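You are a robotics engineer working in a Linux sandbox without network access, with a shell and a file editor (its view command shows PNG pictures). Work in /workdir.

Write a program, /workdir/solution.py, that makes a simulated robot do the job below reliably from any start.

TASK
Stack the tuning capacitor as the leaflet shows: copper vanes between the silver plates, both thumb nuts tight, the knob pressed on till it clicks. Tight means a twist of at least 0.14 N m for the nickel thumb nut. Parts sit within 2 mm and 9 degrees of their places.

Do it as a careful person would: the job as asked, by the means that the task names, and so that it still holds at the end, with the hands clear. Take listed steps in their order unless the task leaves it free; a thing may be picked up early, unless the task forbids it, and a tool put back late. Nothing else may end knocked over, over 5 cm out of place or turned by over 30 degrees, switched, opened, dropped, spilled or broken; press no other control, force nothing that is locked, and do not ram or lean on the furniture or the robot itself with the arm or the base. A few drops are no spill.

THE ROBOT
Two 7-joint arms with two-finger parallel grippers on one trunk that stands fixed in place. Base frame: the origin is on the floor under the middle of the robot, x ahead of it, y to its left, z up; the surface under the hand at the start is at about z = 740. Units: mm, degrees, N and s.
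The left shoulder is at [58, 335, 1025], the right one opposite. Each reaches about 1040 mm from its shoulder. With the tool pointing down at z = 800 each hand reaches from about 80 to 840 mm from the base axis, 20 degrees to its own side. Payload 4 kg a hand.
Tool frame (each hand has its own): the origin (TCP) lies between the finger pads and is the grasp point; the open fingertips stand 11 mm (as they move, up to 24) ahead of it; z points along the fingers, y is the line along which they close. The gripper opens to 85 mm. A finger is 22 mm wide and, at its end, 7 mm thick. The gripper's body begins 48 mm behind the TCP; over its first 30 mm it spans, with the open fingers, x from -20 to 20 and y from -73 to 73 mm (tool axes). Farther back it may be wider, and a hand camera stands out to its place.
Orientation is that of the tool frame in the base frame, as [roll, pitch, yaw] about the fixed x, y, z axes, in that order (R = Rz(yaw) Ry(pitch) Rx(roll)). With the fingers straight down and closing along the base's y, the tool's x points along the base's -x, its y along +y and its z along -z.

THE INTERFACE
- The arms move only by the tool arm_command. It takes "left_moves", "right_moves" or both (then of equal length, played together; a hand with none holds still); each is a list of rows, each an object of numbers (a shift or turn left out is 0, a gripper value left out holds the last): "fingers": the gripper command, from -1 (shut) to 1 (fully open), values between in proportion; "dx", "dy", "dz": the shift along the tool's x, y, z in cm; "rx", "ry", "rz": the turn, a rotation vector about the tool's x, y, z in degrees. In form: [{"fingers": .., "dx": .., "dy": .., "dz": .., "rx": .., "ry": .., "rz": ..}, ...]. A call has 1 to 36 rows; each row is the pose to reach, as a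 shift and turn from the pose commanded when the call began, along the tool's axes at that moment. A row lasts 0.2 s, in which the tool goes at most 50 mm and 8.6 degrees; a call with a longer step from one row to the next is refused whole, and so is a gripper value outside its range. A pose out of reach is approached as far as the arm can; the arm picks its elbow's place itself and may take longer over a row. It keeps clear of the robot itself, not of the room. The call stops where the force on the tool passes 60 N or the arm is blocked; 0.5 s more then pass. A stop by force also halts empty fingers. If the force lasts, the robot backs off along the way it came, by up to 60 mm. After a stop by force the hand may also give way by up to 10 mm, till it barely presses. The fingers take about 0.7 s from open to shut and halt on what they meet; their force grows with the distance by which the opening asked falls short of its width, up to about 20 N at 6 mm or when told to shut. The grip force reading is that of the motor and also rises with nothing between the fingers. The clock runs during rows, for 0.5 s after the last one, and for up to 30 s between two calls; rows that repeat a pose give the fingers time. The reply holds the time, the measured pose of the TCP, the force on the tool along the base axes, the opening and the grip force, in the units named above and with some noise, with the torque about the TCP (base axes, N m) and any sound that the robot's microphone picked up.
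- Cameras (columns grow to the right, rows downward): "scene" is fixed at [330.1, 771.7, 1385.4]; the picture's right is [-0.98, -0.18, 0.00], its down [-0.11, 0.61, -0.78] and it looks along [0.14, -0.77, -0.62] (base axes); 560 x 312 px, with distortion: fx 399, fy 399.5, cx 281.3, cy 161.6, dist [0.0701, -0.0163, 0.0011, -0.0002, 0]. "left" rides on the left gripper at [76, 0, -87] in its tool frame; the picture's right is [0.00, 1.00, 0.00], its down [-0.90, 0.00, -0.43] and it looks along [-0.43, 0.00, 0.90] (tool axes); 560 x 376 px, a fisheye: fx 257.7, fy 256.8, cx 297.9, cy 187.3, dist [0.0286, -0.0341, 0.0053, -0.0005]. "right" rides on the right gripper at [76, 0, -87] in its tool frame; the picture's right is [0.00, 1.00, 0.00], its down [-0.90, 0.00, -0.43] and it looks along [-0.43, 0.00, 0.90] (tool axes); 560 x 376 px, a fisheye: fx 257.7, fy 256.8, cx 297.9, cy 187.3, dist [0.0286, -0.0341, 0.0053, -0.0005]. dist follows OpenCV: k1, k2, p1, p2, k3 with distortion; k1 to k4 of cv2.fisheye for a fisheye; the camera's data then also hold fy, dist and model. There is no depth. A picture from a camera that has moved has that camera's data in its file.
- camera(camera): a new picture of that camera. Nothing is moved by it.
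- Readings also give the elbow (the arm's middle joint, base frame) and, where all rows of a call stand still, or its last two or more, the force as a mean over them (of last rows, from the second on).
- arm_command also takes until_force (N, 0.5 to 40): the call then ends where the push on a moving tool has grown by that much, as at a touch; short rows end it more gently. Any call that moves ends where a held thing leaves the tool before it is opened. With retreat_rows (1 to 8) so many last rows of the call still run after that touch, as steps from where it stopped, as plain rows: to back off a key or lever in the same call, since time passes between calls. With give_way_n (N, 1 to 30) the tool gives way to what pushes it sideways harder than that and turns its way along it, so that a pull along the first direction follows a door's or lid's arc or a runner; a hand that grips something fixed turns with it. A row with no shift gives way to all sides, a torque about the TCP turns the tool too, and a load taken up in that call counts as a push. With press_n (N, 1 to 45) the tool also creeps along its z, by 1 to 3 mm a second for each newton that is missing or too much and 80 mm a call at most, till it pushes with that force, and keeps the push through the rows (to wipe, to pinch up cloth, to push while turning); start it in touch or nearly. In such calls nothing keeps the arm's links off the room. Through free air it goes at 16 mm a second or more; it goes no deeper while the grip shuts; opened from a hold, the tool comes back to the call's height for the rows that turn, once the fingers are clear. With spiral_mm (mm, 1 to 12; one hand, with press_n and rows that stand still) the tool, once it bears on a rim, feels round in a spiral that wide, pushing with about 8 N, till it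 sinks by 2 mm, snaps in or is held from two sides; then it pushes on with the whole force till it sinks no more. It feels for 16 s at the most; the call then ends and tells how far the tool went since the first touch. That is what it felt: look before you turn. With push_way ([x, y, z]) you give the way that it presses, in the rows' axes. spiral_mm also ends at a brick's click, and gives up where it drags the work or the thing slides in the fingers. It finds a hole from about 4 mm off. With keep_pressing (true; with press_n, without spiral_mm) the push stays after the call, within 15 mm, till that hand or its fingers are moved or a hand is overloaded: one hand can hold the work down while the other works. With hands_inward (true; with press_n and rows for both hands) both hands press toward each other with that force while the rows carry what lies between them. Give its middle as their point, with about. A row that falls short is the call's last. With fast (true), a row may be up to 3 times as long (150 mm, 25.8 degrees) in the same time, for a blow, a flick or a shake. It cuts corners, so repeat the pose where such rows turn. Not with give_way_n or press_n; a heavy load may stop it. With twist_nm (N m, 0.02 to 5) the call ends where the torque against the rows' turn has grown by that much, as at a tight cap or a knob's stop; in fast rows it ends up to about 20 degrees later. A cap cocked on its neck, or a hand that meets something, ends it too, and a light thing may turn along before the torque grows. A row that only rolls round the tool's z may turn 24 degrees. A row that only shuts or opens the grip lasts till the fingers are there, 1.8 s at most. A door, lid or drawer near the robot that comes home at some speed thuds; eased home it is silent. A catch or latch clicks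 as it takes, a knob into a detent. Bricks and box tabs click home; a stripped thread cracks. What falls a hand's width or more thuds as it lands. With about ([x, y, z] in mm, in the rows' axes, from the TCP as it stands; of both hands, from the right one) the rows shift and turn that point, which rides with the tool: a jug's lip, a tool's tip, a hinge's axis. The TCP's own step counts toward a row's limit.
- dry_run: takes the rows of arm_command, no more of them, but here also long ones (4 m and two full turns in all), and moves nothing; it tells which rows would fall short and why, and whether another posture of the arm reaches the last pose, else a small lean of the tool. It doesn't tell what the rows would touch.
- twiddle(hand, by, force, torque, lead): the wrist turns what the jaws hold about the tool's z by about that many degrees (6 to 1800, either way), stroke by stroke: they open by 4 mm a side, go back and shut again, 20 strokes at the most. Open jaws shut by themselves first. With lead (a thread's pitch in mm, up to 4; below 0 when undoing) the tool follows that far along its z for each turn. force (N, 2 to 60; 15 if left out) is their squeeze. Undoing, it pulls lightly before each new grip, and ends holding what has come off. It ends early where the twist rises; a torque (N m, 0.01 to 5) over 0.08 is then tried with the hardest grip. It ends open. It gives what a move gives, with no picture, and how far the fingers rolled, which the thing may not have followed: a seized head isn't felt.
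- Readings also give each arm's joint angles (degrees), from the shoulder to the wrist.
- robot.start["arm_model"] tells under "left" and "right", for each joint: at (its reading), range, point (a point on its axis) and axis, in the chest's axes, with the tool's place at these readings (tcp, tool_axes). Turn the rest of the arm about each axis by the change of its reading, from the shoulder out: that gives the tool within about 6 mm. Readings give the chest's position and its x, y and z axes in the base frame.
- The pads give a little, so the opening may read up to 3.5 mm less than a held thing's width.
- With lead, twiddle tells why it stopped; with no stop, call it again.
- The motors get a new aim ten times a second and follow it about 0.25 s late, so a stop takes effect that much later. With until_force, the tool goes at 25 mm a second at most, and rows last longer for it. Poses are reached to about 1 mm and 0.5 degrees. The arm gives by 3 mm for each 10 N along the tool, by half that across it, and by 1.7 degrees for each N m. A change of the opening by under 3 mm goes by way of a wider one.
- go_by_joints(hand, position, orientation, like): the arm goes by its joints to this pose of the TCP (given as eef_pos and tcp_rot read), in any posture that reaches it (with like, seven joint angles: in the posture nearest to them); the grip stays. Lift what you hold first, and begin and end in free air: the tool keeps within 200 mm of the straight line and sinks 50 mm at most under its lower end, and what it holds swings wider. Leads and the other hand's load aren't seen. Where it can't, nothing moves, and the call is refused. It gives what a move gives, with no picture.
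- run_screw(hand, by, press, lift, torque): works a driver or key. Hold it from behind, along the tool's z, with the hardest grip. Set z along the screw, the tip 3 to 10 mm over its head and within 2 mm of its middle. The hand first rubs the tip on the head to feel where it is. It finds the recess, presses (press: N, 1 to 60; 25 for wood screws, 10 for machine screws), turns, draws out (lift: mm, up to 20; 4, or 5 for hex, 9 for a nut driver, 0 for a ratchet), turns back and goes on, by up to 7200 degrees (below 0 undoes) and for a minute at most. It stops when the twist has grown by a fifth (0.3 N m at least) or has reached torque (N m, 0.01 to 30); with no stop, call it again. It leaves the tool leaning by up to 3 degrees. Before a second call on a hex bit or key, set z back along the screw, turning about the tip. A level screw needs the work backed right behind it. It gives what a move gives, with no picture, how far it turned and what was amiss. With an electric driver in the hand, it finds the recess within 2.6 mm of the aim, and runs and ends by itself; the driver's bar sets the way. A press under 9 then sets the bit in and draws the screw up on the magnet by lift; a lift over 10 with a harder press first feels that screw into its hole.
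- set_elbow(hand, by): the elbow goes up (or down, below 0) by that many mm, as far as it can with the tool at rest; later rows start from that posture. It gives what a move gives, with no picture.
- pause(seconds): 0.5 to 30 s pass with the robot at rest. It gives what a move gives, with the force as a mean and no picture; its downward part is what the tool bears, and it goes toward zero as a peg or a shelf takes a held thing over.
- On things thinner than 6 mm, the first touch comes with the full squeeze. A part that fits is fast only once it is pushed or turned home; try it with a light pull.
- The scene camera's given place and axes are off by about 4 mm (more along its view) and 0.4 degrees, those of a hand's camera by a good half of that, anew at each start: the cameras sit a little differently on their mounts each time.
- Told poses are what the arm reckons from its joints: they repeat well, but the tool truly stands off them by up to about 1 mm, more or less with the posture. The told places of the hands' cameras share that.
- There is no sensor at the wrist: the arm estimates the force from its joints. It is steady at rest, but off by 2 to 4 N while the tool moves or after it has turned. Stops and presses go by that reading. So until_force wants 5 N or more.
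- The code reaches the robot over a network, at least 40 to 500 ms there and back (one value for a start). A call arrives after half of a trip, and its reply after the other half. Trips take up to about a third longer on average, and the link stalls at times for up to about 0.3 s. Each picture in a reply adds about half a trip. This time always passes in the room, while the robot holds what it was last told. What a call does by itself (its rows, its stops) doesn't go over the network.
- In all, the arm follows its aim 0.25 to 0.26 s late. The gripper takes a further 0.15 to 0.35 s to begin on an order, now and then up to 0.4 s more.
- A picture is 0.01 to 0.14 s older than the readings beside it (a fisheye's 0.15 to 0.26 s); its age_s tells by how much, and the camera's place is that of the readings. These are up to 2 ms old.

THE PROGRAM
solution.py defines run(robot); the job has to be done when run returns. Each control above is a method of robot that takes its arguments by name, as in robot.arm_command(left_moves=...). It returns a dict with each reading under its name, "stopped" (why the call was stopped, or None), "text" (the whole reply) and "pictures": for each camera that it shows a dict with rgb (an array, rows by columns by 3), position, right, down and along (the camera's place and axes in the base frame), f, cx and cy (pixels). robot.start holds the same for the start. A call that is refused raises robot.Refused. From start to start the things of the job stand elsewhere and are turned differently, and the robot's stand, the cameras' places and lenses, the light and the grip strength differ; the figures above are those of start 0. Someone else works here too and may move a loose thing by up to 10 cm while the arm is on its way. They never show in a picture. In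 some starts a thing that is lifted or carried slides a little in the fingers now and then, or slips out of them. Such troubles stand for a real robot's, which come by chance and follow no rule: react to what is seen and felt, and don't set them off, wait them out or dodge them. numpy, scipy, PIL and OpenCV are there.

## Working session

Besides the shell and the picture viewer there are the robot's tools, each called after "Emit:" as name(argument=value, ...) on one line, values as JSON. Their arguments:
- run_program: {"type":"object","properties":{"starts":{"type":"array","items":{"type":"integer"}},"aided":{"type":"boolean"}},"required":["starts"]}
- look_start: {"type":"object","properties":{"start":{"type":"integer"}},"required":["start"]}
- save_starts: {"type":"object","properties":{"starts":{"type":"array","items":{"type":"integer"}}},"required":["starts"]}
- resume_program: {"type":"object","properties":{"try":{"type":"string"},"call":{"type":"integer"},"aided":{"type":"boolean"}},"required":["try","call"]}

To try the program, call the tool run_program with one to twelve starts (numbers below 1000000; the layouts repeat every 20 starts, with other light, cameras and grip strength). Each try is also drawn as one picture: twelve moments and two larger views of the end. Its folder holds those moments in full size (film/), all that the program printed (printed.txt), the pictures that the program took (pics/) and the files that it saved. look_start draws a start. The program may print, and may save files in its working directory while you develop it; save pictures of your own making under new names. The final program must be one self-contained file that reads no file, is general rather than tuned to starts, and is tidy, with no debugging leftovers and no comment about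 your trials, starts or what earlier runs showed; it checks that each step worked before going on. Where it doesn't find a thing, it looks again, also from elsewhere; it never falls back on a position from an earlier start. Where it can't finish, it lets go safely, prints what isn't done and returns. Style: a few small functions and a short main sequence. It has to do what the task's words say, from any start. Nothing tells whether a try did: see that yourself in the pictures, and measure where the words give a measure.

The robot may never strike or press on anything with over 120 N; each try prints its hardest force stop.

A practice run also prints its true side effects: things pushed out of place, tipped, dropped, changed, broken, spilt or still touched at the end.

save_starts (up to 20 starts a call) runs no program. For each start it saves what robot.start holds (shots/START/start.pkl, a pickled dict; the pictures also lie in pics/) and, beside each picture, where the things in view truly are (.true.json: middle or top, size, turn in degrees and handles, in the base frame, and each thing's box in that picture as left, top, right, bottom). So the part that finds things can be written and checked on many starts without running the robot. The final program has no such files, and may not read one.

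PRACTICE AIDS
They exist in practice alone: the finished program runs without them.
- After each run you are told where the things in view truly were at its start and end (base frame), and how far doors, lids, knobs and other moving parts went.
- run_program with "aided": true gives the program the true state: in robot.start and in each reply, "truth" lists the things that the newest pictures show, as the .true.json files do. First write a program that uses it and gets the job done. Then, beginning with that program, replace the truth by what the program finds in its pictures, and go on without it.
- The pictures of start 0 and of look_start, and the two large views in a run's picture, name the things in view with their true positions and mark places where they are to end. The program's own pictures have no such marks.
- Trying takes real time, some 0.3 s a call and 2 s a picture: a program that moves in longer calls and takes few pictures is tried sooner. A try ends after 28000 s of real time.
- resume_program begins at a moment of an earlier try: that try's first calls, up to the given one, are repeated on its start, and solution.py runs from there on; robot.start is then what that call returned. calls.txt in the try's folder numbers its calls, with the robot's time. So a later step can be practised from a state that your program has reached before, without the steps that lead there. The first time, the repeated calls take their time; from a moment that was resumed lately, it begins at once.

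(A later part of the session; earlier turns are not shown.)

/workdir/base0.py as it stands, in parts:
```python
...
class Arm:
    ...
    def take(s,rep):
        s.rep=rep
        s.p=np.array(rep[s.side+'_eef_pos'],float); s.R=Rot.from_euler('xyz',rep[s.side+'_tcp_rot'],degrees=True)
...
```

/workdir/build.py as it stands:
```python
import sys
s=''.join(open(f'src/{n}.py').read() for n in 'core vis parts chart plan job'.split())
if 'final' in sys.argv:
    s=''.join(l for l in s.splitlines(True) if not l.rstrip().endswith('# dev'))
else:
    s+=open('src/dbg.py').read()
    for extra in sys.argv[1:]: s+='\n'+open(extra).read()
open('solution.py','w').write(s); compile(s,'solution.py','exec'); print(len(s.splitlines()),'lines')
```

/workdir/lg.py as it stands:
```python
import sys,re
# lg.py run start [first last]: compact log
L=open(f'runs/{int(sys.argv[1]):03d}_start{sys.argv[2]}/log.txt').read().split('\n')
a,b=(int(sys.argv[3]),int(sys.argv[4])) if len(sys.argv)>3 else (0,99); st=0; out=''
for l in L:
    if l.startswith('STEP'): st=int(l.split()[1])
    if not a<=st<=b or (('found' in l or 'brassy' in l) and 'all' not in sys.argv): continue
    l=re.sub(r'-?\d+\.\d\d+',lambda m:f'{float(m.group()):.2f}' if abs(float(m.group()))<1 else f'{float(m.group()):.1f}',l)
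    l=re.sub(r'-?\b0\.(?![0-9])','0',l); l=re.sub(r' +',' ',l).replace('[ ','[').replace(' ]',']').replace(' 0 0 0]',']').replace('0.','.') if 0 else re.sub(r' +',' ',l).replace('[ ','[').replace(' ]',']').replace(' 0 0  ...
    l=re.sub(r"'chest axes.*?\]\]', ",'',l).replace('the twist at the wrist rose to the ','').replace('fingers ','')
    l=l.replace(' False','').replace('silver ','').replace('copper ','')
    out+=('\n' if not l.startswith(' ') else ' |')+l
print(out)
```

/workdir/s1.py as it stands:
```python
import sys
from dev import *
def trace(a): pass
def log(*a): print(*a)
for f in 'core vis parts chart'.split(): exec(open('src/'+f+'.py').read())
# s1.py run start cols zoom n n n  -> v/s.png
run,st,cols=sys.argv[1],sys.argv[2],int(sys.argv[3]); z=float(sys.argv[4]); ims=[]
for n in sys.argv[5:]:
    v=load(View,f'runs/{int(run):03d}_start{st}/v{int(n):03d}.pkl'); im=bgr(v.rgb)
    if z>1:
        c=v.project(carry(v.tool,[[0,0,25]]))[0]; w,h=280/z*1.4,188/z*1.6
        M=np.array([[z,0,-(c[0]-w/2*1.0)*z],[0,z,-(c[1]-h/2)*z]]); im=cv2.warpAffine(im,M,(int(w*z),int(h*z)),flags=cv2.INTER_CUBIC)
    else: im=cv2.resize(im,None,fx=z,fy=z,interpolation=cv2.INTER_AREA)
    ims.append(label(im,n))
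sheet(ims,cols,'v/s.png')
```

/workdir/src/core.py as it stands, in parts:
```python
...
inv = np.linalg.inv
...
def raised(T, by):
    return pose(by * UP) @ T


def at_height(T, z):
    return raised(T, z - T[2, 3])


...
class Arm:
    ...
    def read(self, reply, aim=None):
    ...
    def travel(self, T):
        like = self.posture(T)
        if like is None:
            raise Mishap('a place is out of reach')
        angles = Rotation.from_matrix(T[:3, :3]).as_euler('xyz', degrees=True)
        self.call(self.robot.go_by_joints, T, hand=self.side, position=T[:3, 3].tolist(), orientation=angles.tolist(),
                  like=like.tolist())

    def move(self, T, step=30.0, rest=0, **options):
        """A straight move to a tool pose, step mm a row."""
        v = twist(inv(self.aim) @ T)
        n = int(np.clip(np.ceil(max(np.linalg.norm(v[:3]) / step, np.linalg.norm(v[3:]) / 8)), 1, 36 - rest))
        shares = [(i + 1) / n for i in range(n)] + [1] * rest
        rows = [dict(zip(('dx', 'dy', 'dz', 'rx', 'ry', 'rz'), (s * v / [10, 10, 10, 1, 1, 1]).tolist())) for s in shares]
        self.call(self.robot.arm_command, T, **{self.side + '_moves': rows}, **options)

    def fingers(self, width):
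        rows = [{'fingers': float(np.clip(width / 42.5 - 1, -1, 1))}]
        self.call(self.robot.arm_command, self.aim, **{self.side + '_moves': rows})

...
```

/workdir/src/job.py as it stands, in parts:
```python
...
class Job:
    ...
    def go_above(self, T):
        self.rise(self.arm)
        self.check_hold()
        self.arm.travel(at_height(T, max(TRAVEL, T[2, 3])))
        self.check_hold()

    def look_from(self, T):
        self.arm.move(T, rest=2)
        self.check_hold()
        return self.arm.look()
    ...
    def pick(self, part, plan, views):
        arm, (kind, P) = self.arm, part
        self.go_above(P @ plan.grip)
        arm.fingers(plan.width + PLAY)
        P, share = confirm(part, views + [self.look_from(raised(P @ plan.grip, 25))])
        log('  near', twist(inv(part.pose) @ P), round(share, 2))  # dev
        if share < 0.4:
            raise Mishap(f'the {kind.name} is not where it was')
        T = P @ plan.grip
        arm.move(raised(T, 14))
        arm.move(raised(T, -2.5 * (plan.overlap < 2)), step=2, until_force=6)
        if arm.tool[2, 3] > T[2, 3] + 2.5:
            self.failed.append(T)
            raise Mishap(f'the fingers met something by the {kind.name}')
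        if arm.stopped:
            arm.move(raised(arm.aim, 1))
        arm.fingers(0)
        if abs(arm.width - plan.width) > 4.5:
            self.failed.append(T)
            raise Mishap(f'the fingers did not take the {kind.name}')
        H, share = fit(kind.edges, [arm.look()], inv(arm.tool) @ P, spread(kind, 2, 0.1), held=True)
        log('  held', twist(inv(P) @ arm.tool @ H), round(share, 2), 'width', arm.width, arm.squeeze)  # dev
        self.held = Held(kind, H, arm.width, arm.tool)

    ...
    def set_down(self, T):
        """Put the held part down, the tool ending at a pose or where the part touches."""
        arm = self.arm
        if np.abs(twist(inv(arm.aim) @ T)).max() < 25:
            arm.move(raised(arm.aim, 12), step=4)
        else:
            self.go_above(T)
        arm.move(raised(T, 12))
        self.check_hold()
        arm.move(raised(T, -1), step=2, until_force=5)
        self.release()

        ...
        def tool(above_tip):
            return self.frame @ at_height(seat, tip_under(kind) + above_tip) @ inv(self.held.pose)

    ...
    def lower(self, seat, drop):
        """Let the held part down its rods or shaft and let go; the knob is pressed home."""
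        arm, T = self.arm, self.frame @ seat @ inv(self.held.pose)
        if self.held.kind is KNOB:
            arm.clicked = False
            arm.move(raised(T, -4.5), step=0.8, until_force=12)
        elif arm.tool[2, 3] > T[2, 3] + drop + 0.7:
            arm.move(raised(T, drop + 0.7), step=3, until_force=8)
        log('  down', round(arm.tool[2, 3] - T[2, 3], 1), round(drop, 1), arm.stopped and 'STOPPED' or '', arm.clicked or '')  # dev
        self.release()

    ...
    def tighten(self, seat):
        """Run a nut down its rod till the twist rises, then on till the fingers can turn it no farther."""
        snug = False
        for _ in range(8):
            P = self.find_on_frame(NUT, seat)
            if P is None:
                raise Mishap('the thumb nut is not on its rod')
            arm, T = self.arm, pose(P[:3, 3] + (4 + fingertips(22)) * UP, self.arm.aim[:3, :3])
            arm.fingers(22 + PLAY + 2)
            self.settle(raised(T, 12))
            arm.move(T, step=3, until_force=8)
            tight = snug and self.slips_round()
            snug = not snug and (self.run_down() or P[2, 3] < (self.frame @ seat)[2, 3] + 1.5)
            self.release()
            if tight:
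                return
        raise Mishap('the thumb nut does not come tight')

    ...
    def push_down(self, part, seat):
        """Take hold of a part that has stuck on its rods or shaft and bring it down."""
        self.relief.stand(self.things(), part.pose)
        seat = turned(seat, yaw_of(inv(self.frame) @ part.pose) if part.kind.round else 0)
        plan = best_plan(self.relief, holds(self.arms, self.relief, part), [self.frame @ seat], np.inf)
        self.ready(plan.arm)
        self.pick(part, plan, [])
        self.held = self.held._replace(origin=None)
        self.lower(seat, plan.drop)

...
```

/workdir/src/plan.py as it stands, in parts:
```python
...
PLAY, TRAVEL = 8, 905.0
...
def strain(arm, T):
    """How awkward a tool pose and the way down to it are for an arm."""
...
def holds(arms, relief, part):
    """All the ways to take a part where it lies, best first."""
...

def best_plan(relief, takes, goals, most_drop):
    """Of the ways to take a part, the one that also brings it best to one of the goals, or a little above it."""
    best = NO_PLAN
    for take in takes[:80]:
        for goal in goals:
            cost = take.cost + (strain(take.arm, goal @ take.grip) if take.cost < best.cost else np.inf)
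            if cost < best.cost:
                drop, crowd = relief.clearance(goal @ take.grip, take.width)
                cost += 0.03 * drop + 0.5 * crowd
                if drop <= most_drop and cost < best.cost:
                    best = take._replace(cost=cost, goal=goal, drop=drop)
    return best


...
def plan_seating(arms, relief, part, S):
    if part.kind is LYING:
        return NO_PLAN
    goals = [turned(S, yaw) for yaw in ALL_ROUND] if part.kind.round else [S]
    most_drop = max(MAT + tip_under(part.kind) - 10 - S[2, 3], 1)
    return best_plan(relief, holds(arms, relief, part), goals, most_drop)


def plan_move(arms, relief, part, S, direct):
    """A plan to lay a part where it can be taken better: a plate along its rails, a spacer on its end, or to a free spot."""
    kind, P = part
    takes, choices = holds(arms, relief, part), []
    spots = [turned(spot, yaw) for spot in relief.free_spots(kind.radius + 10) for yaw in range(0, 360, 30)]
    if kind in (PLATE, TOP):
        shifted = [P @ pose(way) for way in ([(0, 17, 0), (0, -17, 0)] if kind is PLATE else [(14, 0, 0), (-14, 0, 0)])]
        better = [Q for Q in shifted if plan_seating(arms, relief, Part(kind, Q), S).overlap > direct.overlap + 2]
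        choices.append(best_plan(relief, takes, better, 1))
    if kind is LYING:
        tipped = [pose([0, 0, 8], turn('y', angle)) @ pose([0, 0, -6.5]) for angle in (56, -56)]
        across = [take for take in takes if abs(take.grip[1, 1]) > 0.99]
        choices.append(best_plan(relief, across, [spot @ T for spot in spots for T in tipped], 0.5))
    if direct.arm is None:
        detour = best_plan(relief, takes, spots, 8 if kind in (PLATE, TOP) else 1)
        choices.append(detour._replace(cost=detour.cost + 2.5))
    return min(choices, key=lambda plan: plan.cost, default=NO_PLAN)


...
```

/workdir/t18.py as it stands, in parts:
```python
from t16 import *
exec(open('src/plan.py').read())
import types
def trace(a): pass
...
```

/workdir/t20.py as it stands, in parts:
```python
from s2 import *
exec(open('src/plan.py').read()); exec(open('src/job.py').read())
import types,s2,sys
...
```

Emit:
run_program(starts=[21,22,26,29,15])

```text
start 21: the program ran to its end; ended at 212 s after 109 calls; force stops 0; side effects: none; picture: runs/017_start21/film.png
truly, at the start (base frame, mm): capacitor frame middle [456.0, 85.0, 802.0], turned -90.0 degrees; fixed plate middle [325.0, 280.0, 761.0], turned -90.0 degrees; brass spacer middle [334.0, 67.0, 756.0], turned 138.0 degrees; brass spacer middle [274.0, 190.0, 756.0], turned -23.0 degrees; copper moving vane middle [326.0, -120.0, 757.0], turned -90.0 degrees; fixed plate middle [395.0, 280.0, 761.0], turned -90.0 degrees; brass spacer middle [351.0, 191.0, 756.0], turned 49.0 degrees; brass spacer middle [259.0, 140.0, 746.0], turned -94.0 degrees; copper moving vane middle [414.0, -120.0, 757.0], turned -90.0 degrees; fixed plate middle [465.0, 280.0, 761.0], turned -90.0 degrees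; brass spacer middle [272.0, 91.0, 756.0], turned -144.0 degrees; brass spacer middle [272.0, -118.0, 756.0], turned -108.0 degrees; copper moving vane middle [502.0, -120.0, 757.0], turned -90.0 degrees; fixed plate middle [535.0, 280.0, 761.0], turned -90.0 degrees; brass spacer middle [330.0, 31.0, 756.0], turned -90.0 degrees; brass spacer middle [416.0, 361.0, 756.0], turned 77.0 degrees
truly, at the end (base frame, mm): capacitor frame middle [456.0, 85.0, 802.0], turned -90.0 degrees; fixed plate middle [325.0, 280.0, 761.0], turned -90.0 degrees; brass spacer middle [334.0, 67.0, 756.0], turned 138.0 degrees; brass spacer middle [274.0, 190.0, 756.0], turned -23.0 degrees; copper moving vane middle [326.0, -120.0, 757.0], turned -90.0 degrees; fixed plate middle [395.0, 280.0, 761.0], turned -90.0 degrees; brass spacer middle [351.0, 191.0, 756.0], turned 49.0 degrees; brass spacer middle [471.0, 130.0, 788.0], turned -85.0 degrees; copper moving vane middle [414.0, -120.0, 757.0], turned -90.0 degrees; fixed plate middle [465.0, 280.0, 761.0], turned -90.0 degrees; brass spacer middle [272.0, 91.0, 756.0], turned -144.0 degrees; brass spacer middle [272.0, -118.0, 756.0], turned -108.0 degrees; copper moving vane middle [502.0, -120.0, 757.0], turned -90.0 degrees; fixed plate middle [535.0, 280.0, 761.0], turned -90.0 degrees; brass spacer middle [330.0, 31.0, 756.0], turned -90.0 degrees; brass spacer middle [416.0, 361.0, 756.0], turned 77.0 degrees
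lying 1 done 1

start 22: the program ran to its end; ended at 677 s after 369 calls; force stops 0; side effects: none; picture: runs/017_start22/film.png
truly, at the start (base frame, mm): capacitor frame middle [456.0, 85.0, 802.0], turned -90.0 degrees; fixed plate middle [325.0, 280.0, 761.0], turned -90.0 degrees; brass spacer middle [234.0, 320.0, 746.0], turned -29.0 degrees; brass spacer middle [577.0, -10.0, 756.0], turned -160.0 degrees; copper moving vane middle [326.0, -120.0, 757.0], turned -90.0 degrees; fixed plate middle [395.0, 280.0, 761.0], turned -90.0 degrees; brass spacer middle [239.0, -71.0, 745.0], turned -27.0 degrees; brass spacer middle [272.0, 205.0, 756.0], turned -109.0 degrees; copper moving vane middle [414.0, -120.0, 757.0], turned -90.0 degrees; fixed plate middle [465.0, 280.0, 761.0], turned -90.0 degrees; brass spacer middle [466.0, 183.0, 756.0], turned -34.0 degrees; brass spacer middle [525.0, -53.0, 756.0], turned 66.0 degrees; copper moving vane middle [502.0, -120.0, 757.0], turned -90.0 degrees; fixed plate middle [535.0, 280.0, 761.0], turned -90.0 degrees; brass spacer middle [257.0, 274.0, 746.0], turned -71.0 degrees; brass spacer middle [545.0, -23.0, 756.0], turned 87.0 degrees
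truly, at the end (base frame, mm): capacitor frame middle [456.0, 85.0, 802.0], turned -90.0 degrees; fixed plate middle [325.0, 280.0, 761.0], turned -90.0 degrees; brass spacer middle [471.0, 40.0, 788.0], turned -4.0 degrees; brass spacer middle [577.0, -10.0, 756.0], turned -160.0 degrees; copper moving vane middle [326.0, -120.0, 757.0], turned -90.0 degrees; fixed plate middle [395.0, 280.0, 761.0], turned -90.0 degrees; brass spacer middle [239.0, -71.0, 745.0], turned -27.0 degrees; copper moving vane middle [414.0, -120.0, 757.0], turned -90.0 degrees; fixed plate middle [465.0, 280.0, 761.0], turned -90.0 degrees; brass spacer middle [466.0, 183.0, 756.0], turned -34.0 degrees; brass spacer middle [525.0, -53.0, 756.0], turned 66.0 degrees; copper moving vane middle [502.0, -120.0, 757.0], turned -90.0 degrees; fixed plate middle [535.0, 280.0, 761.0], turned -90.0 degrees; brass spacer middle [471.0, 130.0, 788.0], turned -162.0 degrees; brass spacer middle [545.0, -23.0, 756.0], turned 87.0 degrees; top plate middle [571.0, 103.0, 764.0], turned -99.0 degrees
Step 2: refused: it found no way there; nothing moved
Step 2: refused: it found no way there; nothing moved
Step 2: refused: it found no way there; nothing moved
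Step 2: refused: it found no way there; nothing moved
lying 2 done 2

start 26: the program ran to its end; ended at 172 s after 89 calls; force stops 0; side effects: none; picture: runs/017_start26/film.png
truly, at the start (base frame, mm): capacitor frame middle [506.0, 85.0, 802.0], turned -90.0 degrees; fixed plate middle [375.0, 280.0, 761.0], turned -90.0 degrees; brass spacer middle [611.0, 2.0, 756.0], turned -9.0 degrees; brass spacer middle [431.0, 197.0, 756.0], turned -178.0 degrees; copper moving vane middle [376.0, -120.0, 757.0], turned -90.0 degrees; fixed plate middle [445.0, 280.0, 761.0], turned -90.0 degrees; brass spacer middle [416.0, 23.0, 756.0], turned 40.0 degrees; brass spacer middle [644.0, 174.0, 756.0], turned -98.0 degrees; copper moving vane middle [464.0, -120.0, 757.0], turned -90.0 degrees; fixed plate middle [515.0, 280.0, 761.0], turned -90.0 degrees; brass spacer middle [663.0, -62.0, 745.0], turned 4.0 degrees; brass spacer middle [305.0, -160.0, 745.0], turned 107.0 degrees; copper moving vane middle [552.0, -120.0, 757.0], turned -90.0 degrees; fixed plate middle [585.0, 280.0, 761.0], turned -90.0 degrees; brass spacer middle [285.0, 69.0, 746.0], turned 54.0 degrees; brass spacer middle [306.0, -83.0, 745.0], turned 15.0 degrees
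truly, at the end (base frame, mm): capacitor frame middle [506.0, 85.0, 802.0], turned -90.0 degrees; fixed plate middle [375.0, 280.0, 761.0], turned -90.0 degrees; brass spacer middle [611.0, 2.0, 756.0], turned -9.0 degrees; brass spacer middle [431.0, 197.0, 756.0], turned -178.0 degrees; copper moving vane middle [376.0, -120.0, 757.0], turned -90.0 degrees; fixed plate middle [445.0, 280.0, 761.0], turned -90.0 degrees; brass spacer middle [416.0, 23.0, 756.0], turned 40.0 degrees; brass spacer middle [644.0, 174.0, 756.0], turned -98.0 degrees; copper moving vane middle [464.0, -120.0, 757.0], turned -90.0 degrees; fixed plate middle [515.0, 280.0, 761.0], turned -90.0 degrees; brass spacer middle [663.0, -62.0, 745.0], turned 4.0 degrees; copper moving vane middle [552.0, -120.0, 757.0], turned -90.0 degrees; fixed plate middle [585.0, 280.0, 761.0], turned -90.0 degrees; brass spacer middle [521.0, 130.0, 788.0], turned -51.0 degrees; brass spacer middle [306.0, -83.0, 745.0], turned 15.0 degrees; top plate middle [603.0, 85.0, 764.0], turned -90.0 degrees
lying 1 done 1

start 29: the program ran to its end; ended at 342 s after 196 calls; force stops 0; side effects: none; picture: runs/017_start29/film.png
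truly, at the start (base frame, mm): capacitor frame middle [561.0, 138.0, 802.0], turned -91.0 degrees; fixed plate middle [432.0, 334.0, 761.0], turned -91.0 degrees; brass spacer middle [447.0, 173.0, 756.0], turned 71.0 degrees; brass spacer middle [574.0, 229.0, 756.0], turned -5.0 degrees; copper moving vane middle [419.0, -62.0, 757.0], turned 25.0 degrees; fixed plate middle [502.0, 333.0, 761.0], turned -91.0 degrees; brass spacer middle [360.0, 28.0, 746.0], turned -97.0 degrees; brass spacer middle [746.0, 340.0, 746.0], turned 91.0 degrees; copper moving vane middle [518.0, -67.0, 757.0], turned -91.0 degrees; fixed plate middle [572.0, 333.0, 761.0], turned -91.0 degrees; brass spacer middle [345.0, 270.0, 745.0], turned -153.0 degrees; brass spacer middle [357.0, 160.0, 745.0], turned 116.0 degrees; copper moving vane middle [606.0, -68.0, 757.0], turned -91.0 degrees; fixed plate middle [642.0, 332.0, 761.0], turned -91.0 degrees; brass spacer middle [506.0, 25.0, 756.0], turned -101.0 degrees; brass spacer middle [690.0, 287.0, 756.0], turned 53.0 degrees
truly, at the end (base frame, mm): capacitor frame middle [561.0, 138.0, 802.0], turned -91.0 degrees; fixed plate middle [432.0, 334.0, 761.0], turned -91.0 degrees; brass spacer middle [447.0, 173.0, 756.0], turned 71.0 degrees; brass spacer middle [574.0, 229.0, 756.0], turned -5.0 degrees; copper moving vane middle [419.0, -62.0, 757.0], turned 25.0 degrees; fixed plate middle [502.0, 333.0, 761.0], turned -91.0 degrees; brass spacer middle [575.0, 93.0, 788.0], turned -57.0 degrees; brass spacer middle [576.0, 183.0, 788.0], turned -129.0 degrees; copper moving vane middle [518.0, -67.0, 757.0], turned -91.0 degrees; fixed plate middle [572.0, 333.0, 761.0], turned -91.0 degrees; brass spacer middle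 [345.0, 270.0, 745.0], turned -153.0 degrees; brass spacer middle [357.0, 160.0, 745.0], turned 116.0 degrees; copper moving vane middle [606.0, -68.0, 757.0], turned -91.0 degrees; fixed plate middle [642.0, 332.0, 761.0], turned -91.0 degrees; brass spacer middle [506.0, 25.0, 756.0], turned -101.0 degrees; brass spacer middle [690.0, 287.0, 756.0], turned 53.0 degrees
Step 1: the fingers met something by the spacer
lying 2 done 2

start 15: the program ran to its end; ended at 221 s after 109 calls; force stops 0; side effects: none; picture: runs/017_start15/film.png
truly, at the start (base frame, mm): capacitor frame middle [456.0, 35.0, 802.0], turned -90.0 degrees; fixed plate middle [325.0, 230.0, 761.0], turned -90.0 degrees; brass spacer middle [479.0, 328.0, 746.0], turned -154.0 degrees; brass spacer middle [238.0, 80.0, 745.0], turned -97.0 degrees; copper moving vane middle [326.0, -170.0, 757.0], turned -90.0 degrees; fixed plate middle [395.0, 230.0, 761.0], turned -90.0 degrees; brass spacer middle [370.0, 313.0, 756.0], turned 170.0 degrees; brass spacer middle [612.0, 254.0, 745.0], turned -177.0 degrees; copper moving vane middle [414.0, -170.0, 757.0], turned -90.0 degrees; fixed plate middle [465.0, 230.0, 761.0], turned -90.0 degrees; brass spacer middle [551.0, 131.0, 756.0], turned -74.0 degrees; brass spacer middle [272.0, 138.0, 756.0], turned 75.0 degrees; copper moving vane middle [502.0, -170.0, 757.0], turned -90.0 degrees; fixed plate middle [535.0, 230.0, 761.0], turned -90.0 degrees; brass spacer middle [236.0, -152.0, 745.0], turned 27.0 degrees; brass spacer middle [561.0, -151.0, 756.0], turned 18.0 degrees
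truly, at the end (base frame, mm): capacitor frame middle [456.0, 35.0, 802.0], turned -90.0 degrees; fixed plate middle [325.0, 230.0, 761.0], turned -90.0 degrees; brass spacer middle [471.0, 80.0, 788.0], turned 170.0 degrees; brass spacer middle [238.0, 80.0, 745.0], turned -97.0 degrees; copper moving vane middle [326.0, -170.0, 757.0], turned -90.0 degrees; fixed plate middle [395.0, 230.0, 761.0], turned -90.0 degrees; brass spacer middle [612.0, 254.0, 745.0], turned -177.0 degrees; copper moving vane middle [414.0, -170.0, 757.0], turned -90.0 degrees; fixed plate middle [465.0, 230.0, 761.0], turned -90.0 degrees; brass spacer middle [551.0, 131.0, 756.0], turned -74.0 degrees; brass spacer middle [272.0, 138.0, 756.0], turned 75.0 degrees; copper moving vane middle [502.0, -170.0, 757.0], turned -90.0 degrees; fixed plate middle [535.0, 230.0, 761.0], turned -90.0 degrees; brass spacer middle [236.0, -152.0, 745.0], turned 27.0 degrees; top plate middle [553.0, 35.0, 764.0], turned -90.0 degrees; nickel thumb nut middle [290.0, -87.0, 757.0], turned 126.0 degrees
lying 1 done 1
```

```bash
cd /workdir && python lg.py 17 22 | cut -c1-620; python lg.py 17 29 | cut -c1-700;  python lg.py 17 21 | cut -c1-700; grep -n -i "refus\|no way" runs/017_start22/calls.txt | head -5 | cut -c1-400
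```

```text
frame [459.4 88.5 755.6 0 0 -0.45] 0.61
calibrate left [456.4 86.1 751. 0 0 0.06] 0.82 [1.9 0.13 2.9 -0.25 0.13 -0.36]
STEP 0 spacer 0 87.2 | inspect spacer True [0.32 0.64 0 0 0 -0.44] 0.92 | plan [258. 275. 740.] l c5.6 w13 ov4.5 at[-8. 0] h-161/l20>h120/l20 drop0.0 v13 | near [0.35 -0.08 0] 0.87 | held [0.08 0 0] 0.02 width 11.9 23.3 | inspect spacer True [-1.1 -0.55 0 0 0 177.8] 1.0 | plan [337. 47. 751.] l c2.2 w13 ov5.5 at[-8. 0] h118/l0>h60/l-56 drop0.0 v16 | near [-0.55 0.12 0] 1.0 | held [0.23 0 0] 0.14 width 12.5 22.8 | inspect spacer [0.88 0.93 0] 0.92 | plan True [548. 189. 751.] l c0.9 w13 ov9.0 at[0 0] h165/l0>h-120/l0 drop0.0 v19 | near [-0.06 -0.18 0.17] 0.95 | held [-0.46 0.04 0] 0.79 width 12.8 23.2 | frame [0.2
STEP 1 spacer 0 221.2 | inspect spacer True [0.07 0.23 0 0 0 1.4] 0.72 | plan [234. 321. 740.] l c4.4 w11 ov6.2 at[0 0] h150/l20>h120/l20 drop0.0 v26 | near [-0.28 1.4 0] 0.77 | held [0 0 0] 0.0 width 9.9 22.8 | inspect spacer True [-0.11 -0.61 0 0 0 0.53] 1.0 | plan [339. 46. 751.] l c2.2 w13 ov5.5 at[8. 0] h-149/l0>h60/l-56 drop0.0 v29 | near [0.78 -0.2 0] 1.0 | held [0.34 0 0 0 0 -0.02] 0.12 width 11.9 22.4
STEP 1 spacer 1 280.7
frame [456.6 86.0 751.5 0 0 0.23] 0.71 | inspect spacer True [0.34 -0.18 0 0 0 0.32] 1.0 | plan [339. 46. 751.] l c2.2 w13 ov5.5 at[8. 0] h-149/l0>h60/l-56 drop0.0 v39 | near [0.23 0.5 0] 1.0 | held [1.1 0 0 0 0 -0.04] 0.25 width 11.9 23.0
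STEP 1 spacer 2 354.5
frame [457.1 85.8 751.8 0 0 0.08] 0.76 | inspect spacer True [0.33 0.59 0 0 0 2.5] 1.0 | plan [338. 47. 751.] l c2.2 w13 ov5.5 at[8. 0] h-148/l0>h60/l-56 drop0.0 v49 | near [0.5 -0.1 0] 1.0 | held [0.18 0 0 0 0 -0.03] 0.38 width 11.9 22.3
STEP 1 spacer 3 428.6
frame [457.4 86.1 752.5 0 0 0.11] 0.72
calibrate left [456.4 86.1 751. 0 0 0.1] 0.83 [2.0 -0.08 3.0 -0.32 0.1 -0.43] | inspect spacer True [0.06 0.06 0 0 0 2.9] 1.0 | plan [338. 46. 751.] l c2.3 w13 ov5.5 at[8. 0] h-147/l0>h60/l-56 drop0.0 v64 | near [0.5 -0.25 0] 1.0 | held [0.22 0 0] 0.09 width 11.9 22.2
STEP 1 spacer 4 536.6
frame [457.1 85.8 752.7 0 0 0.32] 0.78 | inspect spacer True [0.47 0.3 0 0 0 0.09] 1.0 | plan [339. 46. 751.] l c2.2 w13 ov5.5 at[8. 0] h-147/l0>h-150/l-56 drop0.0 v74 | near [0.5 -0.03 0] 1.0 | held [0.37 0 0 0 0 -0.02] 0.14 width 11.9 23.0 | inspect spacer [-0.69 0.29 0] 0.95 | plan True [556. -85. 751.] l c0.9 w13 ov9.0 at[0 0] h135/l0>h120/l0 drop0.0 v77 | near [0.08 -0.16 -0.16] 0.91 | held [-0.26 -0.04 0] 0.64 width 12.8 22.5 | frame [-0.63 0.64 0.18 0 0 -0.25] 0.95 | same [0.14 0.08 -0.01] 0.56 slid [0.15 -0.06 -0.21 -1.1 -1.1 0] 0.58 | down 0.1 0.0  | frame [0.05 -0.14 0.02 0 0 0.01] 0.95 | on frame [0.22


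frame [564.9 141.2 754.2 0 0 -0.65] 0.84
calibrate left [561.1 137.9 751. 0 0 -0.13] 0.86 [2.5 0.5 2.8 -0.38 0.25 -0.36]
STEP 0 spacer 0 79.3 | inspect spacer True [0.27 -1.0 0 0 0 0.51] 1.0 | plan [360. 28. 740.] l c4.2 w13 ov5.5 at[0 0] h172/l0>h150/l0 drop0.0 v13 | near [-0.66 -0.07 0] 1.0
MISHAP the met something by the spacer 103.7
STEP 0 spacer 1 103.7
frame [562.2 137.7 752.4 0 0 -0.37] 0.76 | inspect spacer True [0.86 -1.1 0 0 0 -0.83] 0.73 | plan [747. 340. 740.] l c4.9 w13 ov5.5 at[8. 0] h-179/l0>h-150/l-56 drop0.0 v22 | near [1.0 0.13 0] 1.0 | held [0.23 0 0] 0.21 width 12.0 24.7 | inspect spacer [-1.2 -1.1 0] 0.95 | plan True [642. 10. 751.] l c0.9 w13 ov9.0 at[0 0] h150/l0>h-165/l0 drop0.0 v25 | near [-0.36 0.13 0.21] 0.97 | held [0.28 -0.04 0] 0.86 width 12.8 23.7 | frame [-0.87 0.3 -0.11 0 0 0.35] 0.84 | same [-0.09 -0.31 0] 1.0 slid [-0.13 -0.09 -0.29 0.4 0.66 0] 1.0 | down 0.5 0.0  | frame [-0.06 -0.08 0.07 0 0 0.02] 0.88 | on frame [-0.24 0 1.1] 0.69
STEP 1 spacer 0 224.3 | inspect spacer True [-0.29 -1.1 0 0 0 -0.49] 1.0 | plan [360. 28. 740.] l c4.7 w13 ov5.5 at[5. 0] h173/l0>h150/l0 drop0.0 v32 | near [-0.12 0.19 0] 1.0 | held [0.66 0 0 0 0 0.05] 0.28 width 12.0 24.0 | inspect spacer True [0.99 0.62 0 0 0 0.09] 1.0 | plan [442. 99. 751.] l c2.2 w13 ov5.5 at[-8. 0] h150/l0>h-150/l-56 drop0.0 v35 | near [-0.9 -0.09 0] 1.0 | held [0.02 0 0] 0.0 width 12.0 24.0 | inspect spacer [-0.75 -0.85 0] 0.94 | plan True [643. 11. 751.] l c0.9 w13 ov9.0 at[0 0] h150/l0>h90/l0 drop0.0 v38 | near [0.24 0.48 0.16] 0.97 | held [-0.19 0.12 0] 0.85 width 12.8 23.8 | frame [-0.31 -0.04 0.19 0 0 -0.25] 0.91 | same [0.19 -0.01 -0.01] 0.59 slid [0.2 -0.12 -0.


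frame [457.7 86.3 746.6 0 0 -0.05] 0.76
calibrate left [456.6 85.2 751. 0 0 0.08] 0.8 [1.4 0.26 -5.1 -0.16 0.12 -0.2]
STEP 0 spacer 0 82.5 | inspect spacer True [-0.07 -0.77 0 0 0 -0.35] 0.82 | plan [260. 140. 740.] l c4.9 w13 ov4.5 at[5. 0] h174/l10>h150/l10 drop0.0 v13 | near [-1.0 0.19 0] 0.82 | held [0 0 0] 0.0 width 12.0 26.5 | inspect spacer True [1.4 0.49 0 0 0 -0.31] 1.0 | plan [329. 130. 751.] l c2.2 w13 ov5.5 at[-8. 0] h150/l0>h-120/l-56 drop0.0 v16 | near [-0.33 0.23 0] 1.0 | held [0.04 0 0] 0.0 width 12.0 26.9 | inspect spacer [0.71 -0.45 0] 0.94 | plan True [541. -43. 751.] l c0.9 w13 ov9.0 at[0 0] h135/l0>h105/l0 drop0.0 v19 | near [-0.48 0.03 0.09] 0.82 | held [-0.5 -0.07 0] 0.89 width 12.9 27.5 | frame [-0.06 0.01 -0.43 0 0 -0.01] 0.97 | same [-0.28 0.19 0.03] 0.42 slid [0.06 0.01 0.74 -1.7 
```

```bash
cd /workdir && grep -B7 -A3 "^MISHAP" runs/017_start29/trace.txt | cut -c1-170 | sed 's/  */ /g'; python s1.py 17 29 3 2 13 14 33
```

```text
 . 98.7 l [360.5 27.3 905.1] w 21.6 F [-7.2 5.7 0.8] 
 . 100.5 l [360.3 27.8 790.1] w 21.6 F [-7.5 6. 2.7] 
 view 14
 brassy 0.35 0.53 1.0
 near [-0.66 -0.07 0. 0. 0. 0. ] 1.0
 . 101.5 l [361.4 28. 779.3] w 21.6 F [-6.4 4.7 3.3] 
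 . 103.7 l [361. 27.1 770.7] w 21.6 F [-0.9 0.1 -1.5] stopped in row 7 (left hand): the force on the tool changed by as much as was asked; the commanded pose now 
MISHAP the fingers met something by the spacer 103.7
STEP 0 spacer 1 103.7
 . 104.9 l [360.6 27.7 770.8] w 30.4 F [-0.5 0.2 -0.8] 
 . 106.0 l [360.9 27.9 780.4] w 30.4 F [-0.9 0.3 -1.4] 
```

View /workdir/v/s.png

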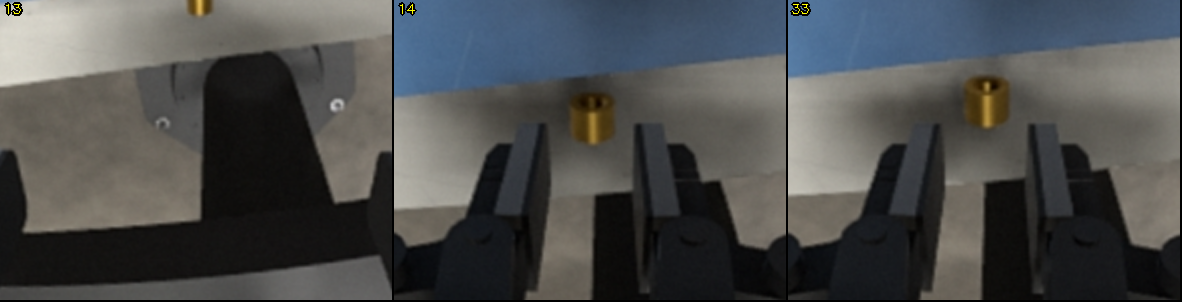

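```bash
cd /workdir && python - <<'EOF'
def sub(f,a,b):
    s=open(f).read(); assert s.count(a)==1,(f,a); open(f,'w').write(s.replace(a,b))
c='src/core.py'; j='src/job.py'; p='src/plan.py'
sub(c,'''    def fingers(self, width):''','''    def feel(self, T, step, force):
        """Move toward a pose till the tool touches; a stop counts as a touch only if it comes again at once."""
        for attempt in range(3):
            height = self.tool[2, 3]
            self.move(T, step, until_force=force)
            if not self.stopped or (attempt and self.tool[2, 3] > height - 2):
                return

    def fingers(self, width):''')
sub(j,"arm.move(raised(T, -2.5 * (plan.overlap < 2)), step=2, until_force=6)","arm.feel(raised(T, -2.5 * (plan.overlap < 2)), 2, 6)")
sub(j,"arm.move(raised(T, -1), step=2, until_force=5)","arm.feel(raised(T, -1), 2, 5)")
sub(j,"arm.move(raised(T, drop + 0.7), step=3, until_force=8)","arm.feel(raised(T, drop + 0.7), 3, 8)")
sub(j,"arm.move(T, step=3, until_force=8)","arm.feel(T, 3, 8)")
sub(j,'''        self.arm.travel(at_height(T, max(TRAVEL, T[2, 3])))
''','''        try:
            self.arm.travel(at_height(T, max(TRAVEL, T[2, 3])))
        except Mishap:
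            self.failed.append(T)
            raise
''')
sub(p,'''            cost = take.cost + (strain(take.arm, goal @ take.grip) if take.cost < best.cost else np.inf)
''','''            cost = take.cost + 0.06 * (3 - np.trace(inv(start)[:3, :3] @ goal[:3, :3]))
            cost += strain(take.arm, goal @ take.grip) if cost < best.cost else np.inf
''')
sub(p,'''def best_plan(relief, takes, goals, most_drop):''','''def best_plan(relief, start, takes, goals, most_drop):''')
sub(p,"best_plan(relief, holds(arms, relief, part), goals","best_plan(relief, part.pose, holds(arms, relief, part), goals")
sub(p,"best_plan(relief, takes, better","best_plan(relief, P, takes, better")
sub(p,"best_plan(relief, across,","best_plan(relief, P, across,")
sub(p,"best_plan(relief, takes, spots","best_plan(relief, P, takes, spots")
sub(j,"best_plan(self.relief, holds(","best_plan(self.relief, part.pose, holds(")
EOF
cat t18.py | head -40; grep -n "go_by_joints" runs/017_start22/calls.txt | sed -n 22,30p | cut -c1-260
```

```text
from t16 import *
exec(open('src/plan.py').read())
import types
def trace(a): pass
st=pickle.load(open('shots/0/start.pkl','rb'))
rb=types.SimpleNamespace(start=st); L,R=Arm(rb,'left'),Arm(rb,'right')
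SC=pickle.load(open('sc.pkl','rb')); K=[PLATE,VANE,TOP,KNOB,NUT,SPACER,LYING]
def desc(p,P):
    if p is None or p.arm is None: return 'NONE'
    def hl(T): return f"h{np.degrees(np.arctan2(-T[1,0],-T[0,0])):.0f}/l{np.degrees(np.arcsin(-T[2,0])):.0f}"
    return f"{p.arm.side[0]} c{p.cost:.1f} w{p.width} ov{p.overlap:.1f} at{carry(p.grip,[0,0,fingertips(p.width)])[:2].round()} {hl(P@p.grip)}>{hl(p.goal@p.grip)} drop{p.drop:.1f}"
if __name__=='__main__':
 for s in map(int,sys.argv[2:]):
    M,F,parts=SC[s]; parts=[Part(K[i],P) for i,P in parts]; vs=[View(*a) for a in VS[s]]
    rel=Relief(vs,M,[(FRAME,F)]+parts,[]); stack=[]; t=time.time(); print('start',s)
    for kind,seat in leaflet():
        part=min((p for p in parts if p.kind.name==kind.name),key=lambda p:np.linalg.norm(p.pose[:2,3]-F[:2,3])); parts=[p for p in parts if p is not part]
        S=F@(raised(seat,5.5) if kind is NUT else seat)
        if 0: cv2.imwrite('v/p1.png',np.clip((rel.heights[::-1,::-1]-735)*7,0,255)[150:650,50:750])
        txt=''; odd=False
        for i in range(3):
            rel.stand([(FRAME,F)]+parts+stack,part.pose); p,final=plan_for([L,R],rel,part,S)
            if final: break
            txt+=f'{part.pose[:2,3].round()} MOVE '+desc(p,part.pose)+' | '; odd|=kind not in (PLATE,TOP) or p.overlap<4
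            part=laid(part.kind,p.goal)
        if sys.argv[1]=='all' or odd or p.cost>3 or p.overlap<6: print(' ',kind.name[:6],txt or part.pose[:3,3].round(),desc(p,part.pose)[:60])
        stack.append(Part(kind,F@seat))
    print('  t',round(time.time()-t))
109:109 230.1 s go_by_joints
112:112 233.1 s go_by_joints
122:122 248.2 s go_by_joints
129:129 263.9 s go_by_joints
132:132 267.2 s go_by_joints
143:143 281.7 s go_by_joints
150:150 294.2 s go_by_joints
153:153 299.6 s go_by_joints
156:156 304.6 s go_by_joints
```

```bash
cd /workdir && sed -i 's/0.06 \* (3 - np.trace(inv(start)\[:3, :3\] @ goal\[:3, :3\]))/0.06 * (3 - np.sum(start[:3, :3] * goal[:3, :3]))/' src/plan.py && python t18.py odd 2 9 2>&1 | cut -c1-200 && python build.py
```

```text
start 2
  spacer [258. 274.] MOVE l c5.6 w13 ov4.5 at[-8.  0.] h-160/l20>h-150/l20 drop0.0 | [353. 190.] MOVE l c2.4 w13 ov5.5 at[ 8. -0.] h-150/l0>h-120/l-56 drop0.0 |  l c0.8 w13 ov9.0 at[0. 0.] h120/l0>h12
  spacer [234. 320.] MOVE l c4.4 w11 ov6.2 at[0. 0.] h150/l20>h150/l20 drop0.0 | [338.  91.] MOVE l c2.3 w13 ov5.5 at[-8.  0.] h60/l0>h60/l-56 drop0.0 |  l c0.8 w13 ov9.0 at[0. 0.] h135/l0>h135/l0 dro
  t 5
start 9
  spacer [360.  28.] MOVE l c4.7 w13 ov5.5 at[5. 0.] h170/l0>h180/l0 drop0.0 | [458. 231.] MOVE l c2.3 w13 ov5.5 at[-8.  0.] h180/l0>h-150/l-56 drop0.0 |  l c0.8 w13 ov9.0 at[0. 0.] h-135/l0>h-136/l0 
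  spacer [746. 341.] MOVE l c4.9 w13 ov5.5 at[ 8. -0.] h-178/l0>h-150/l-56 drop0.0 |  l c0.8 w13 ov9.0 at[0. 0.] h135/l0>h134/l0 drop0.0
  t 5
1150 lines
```

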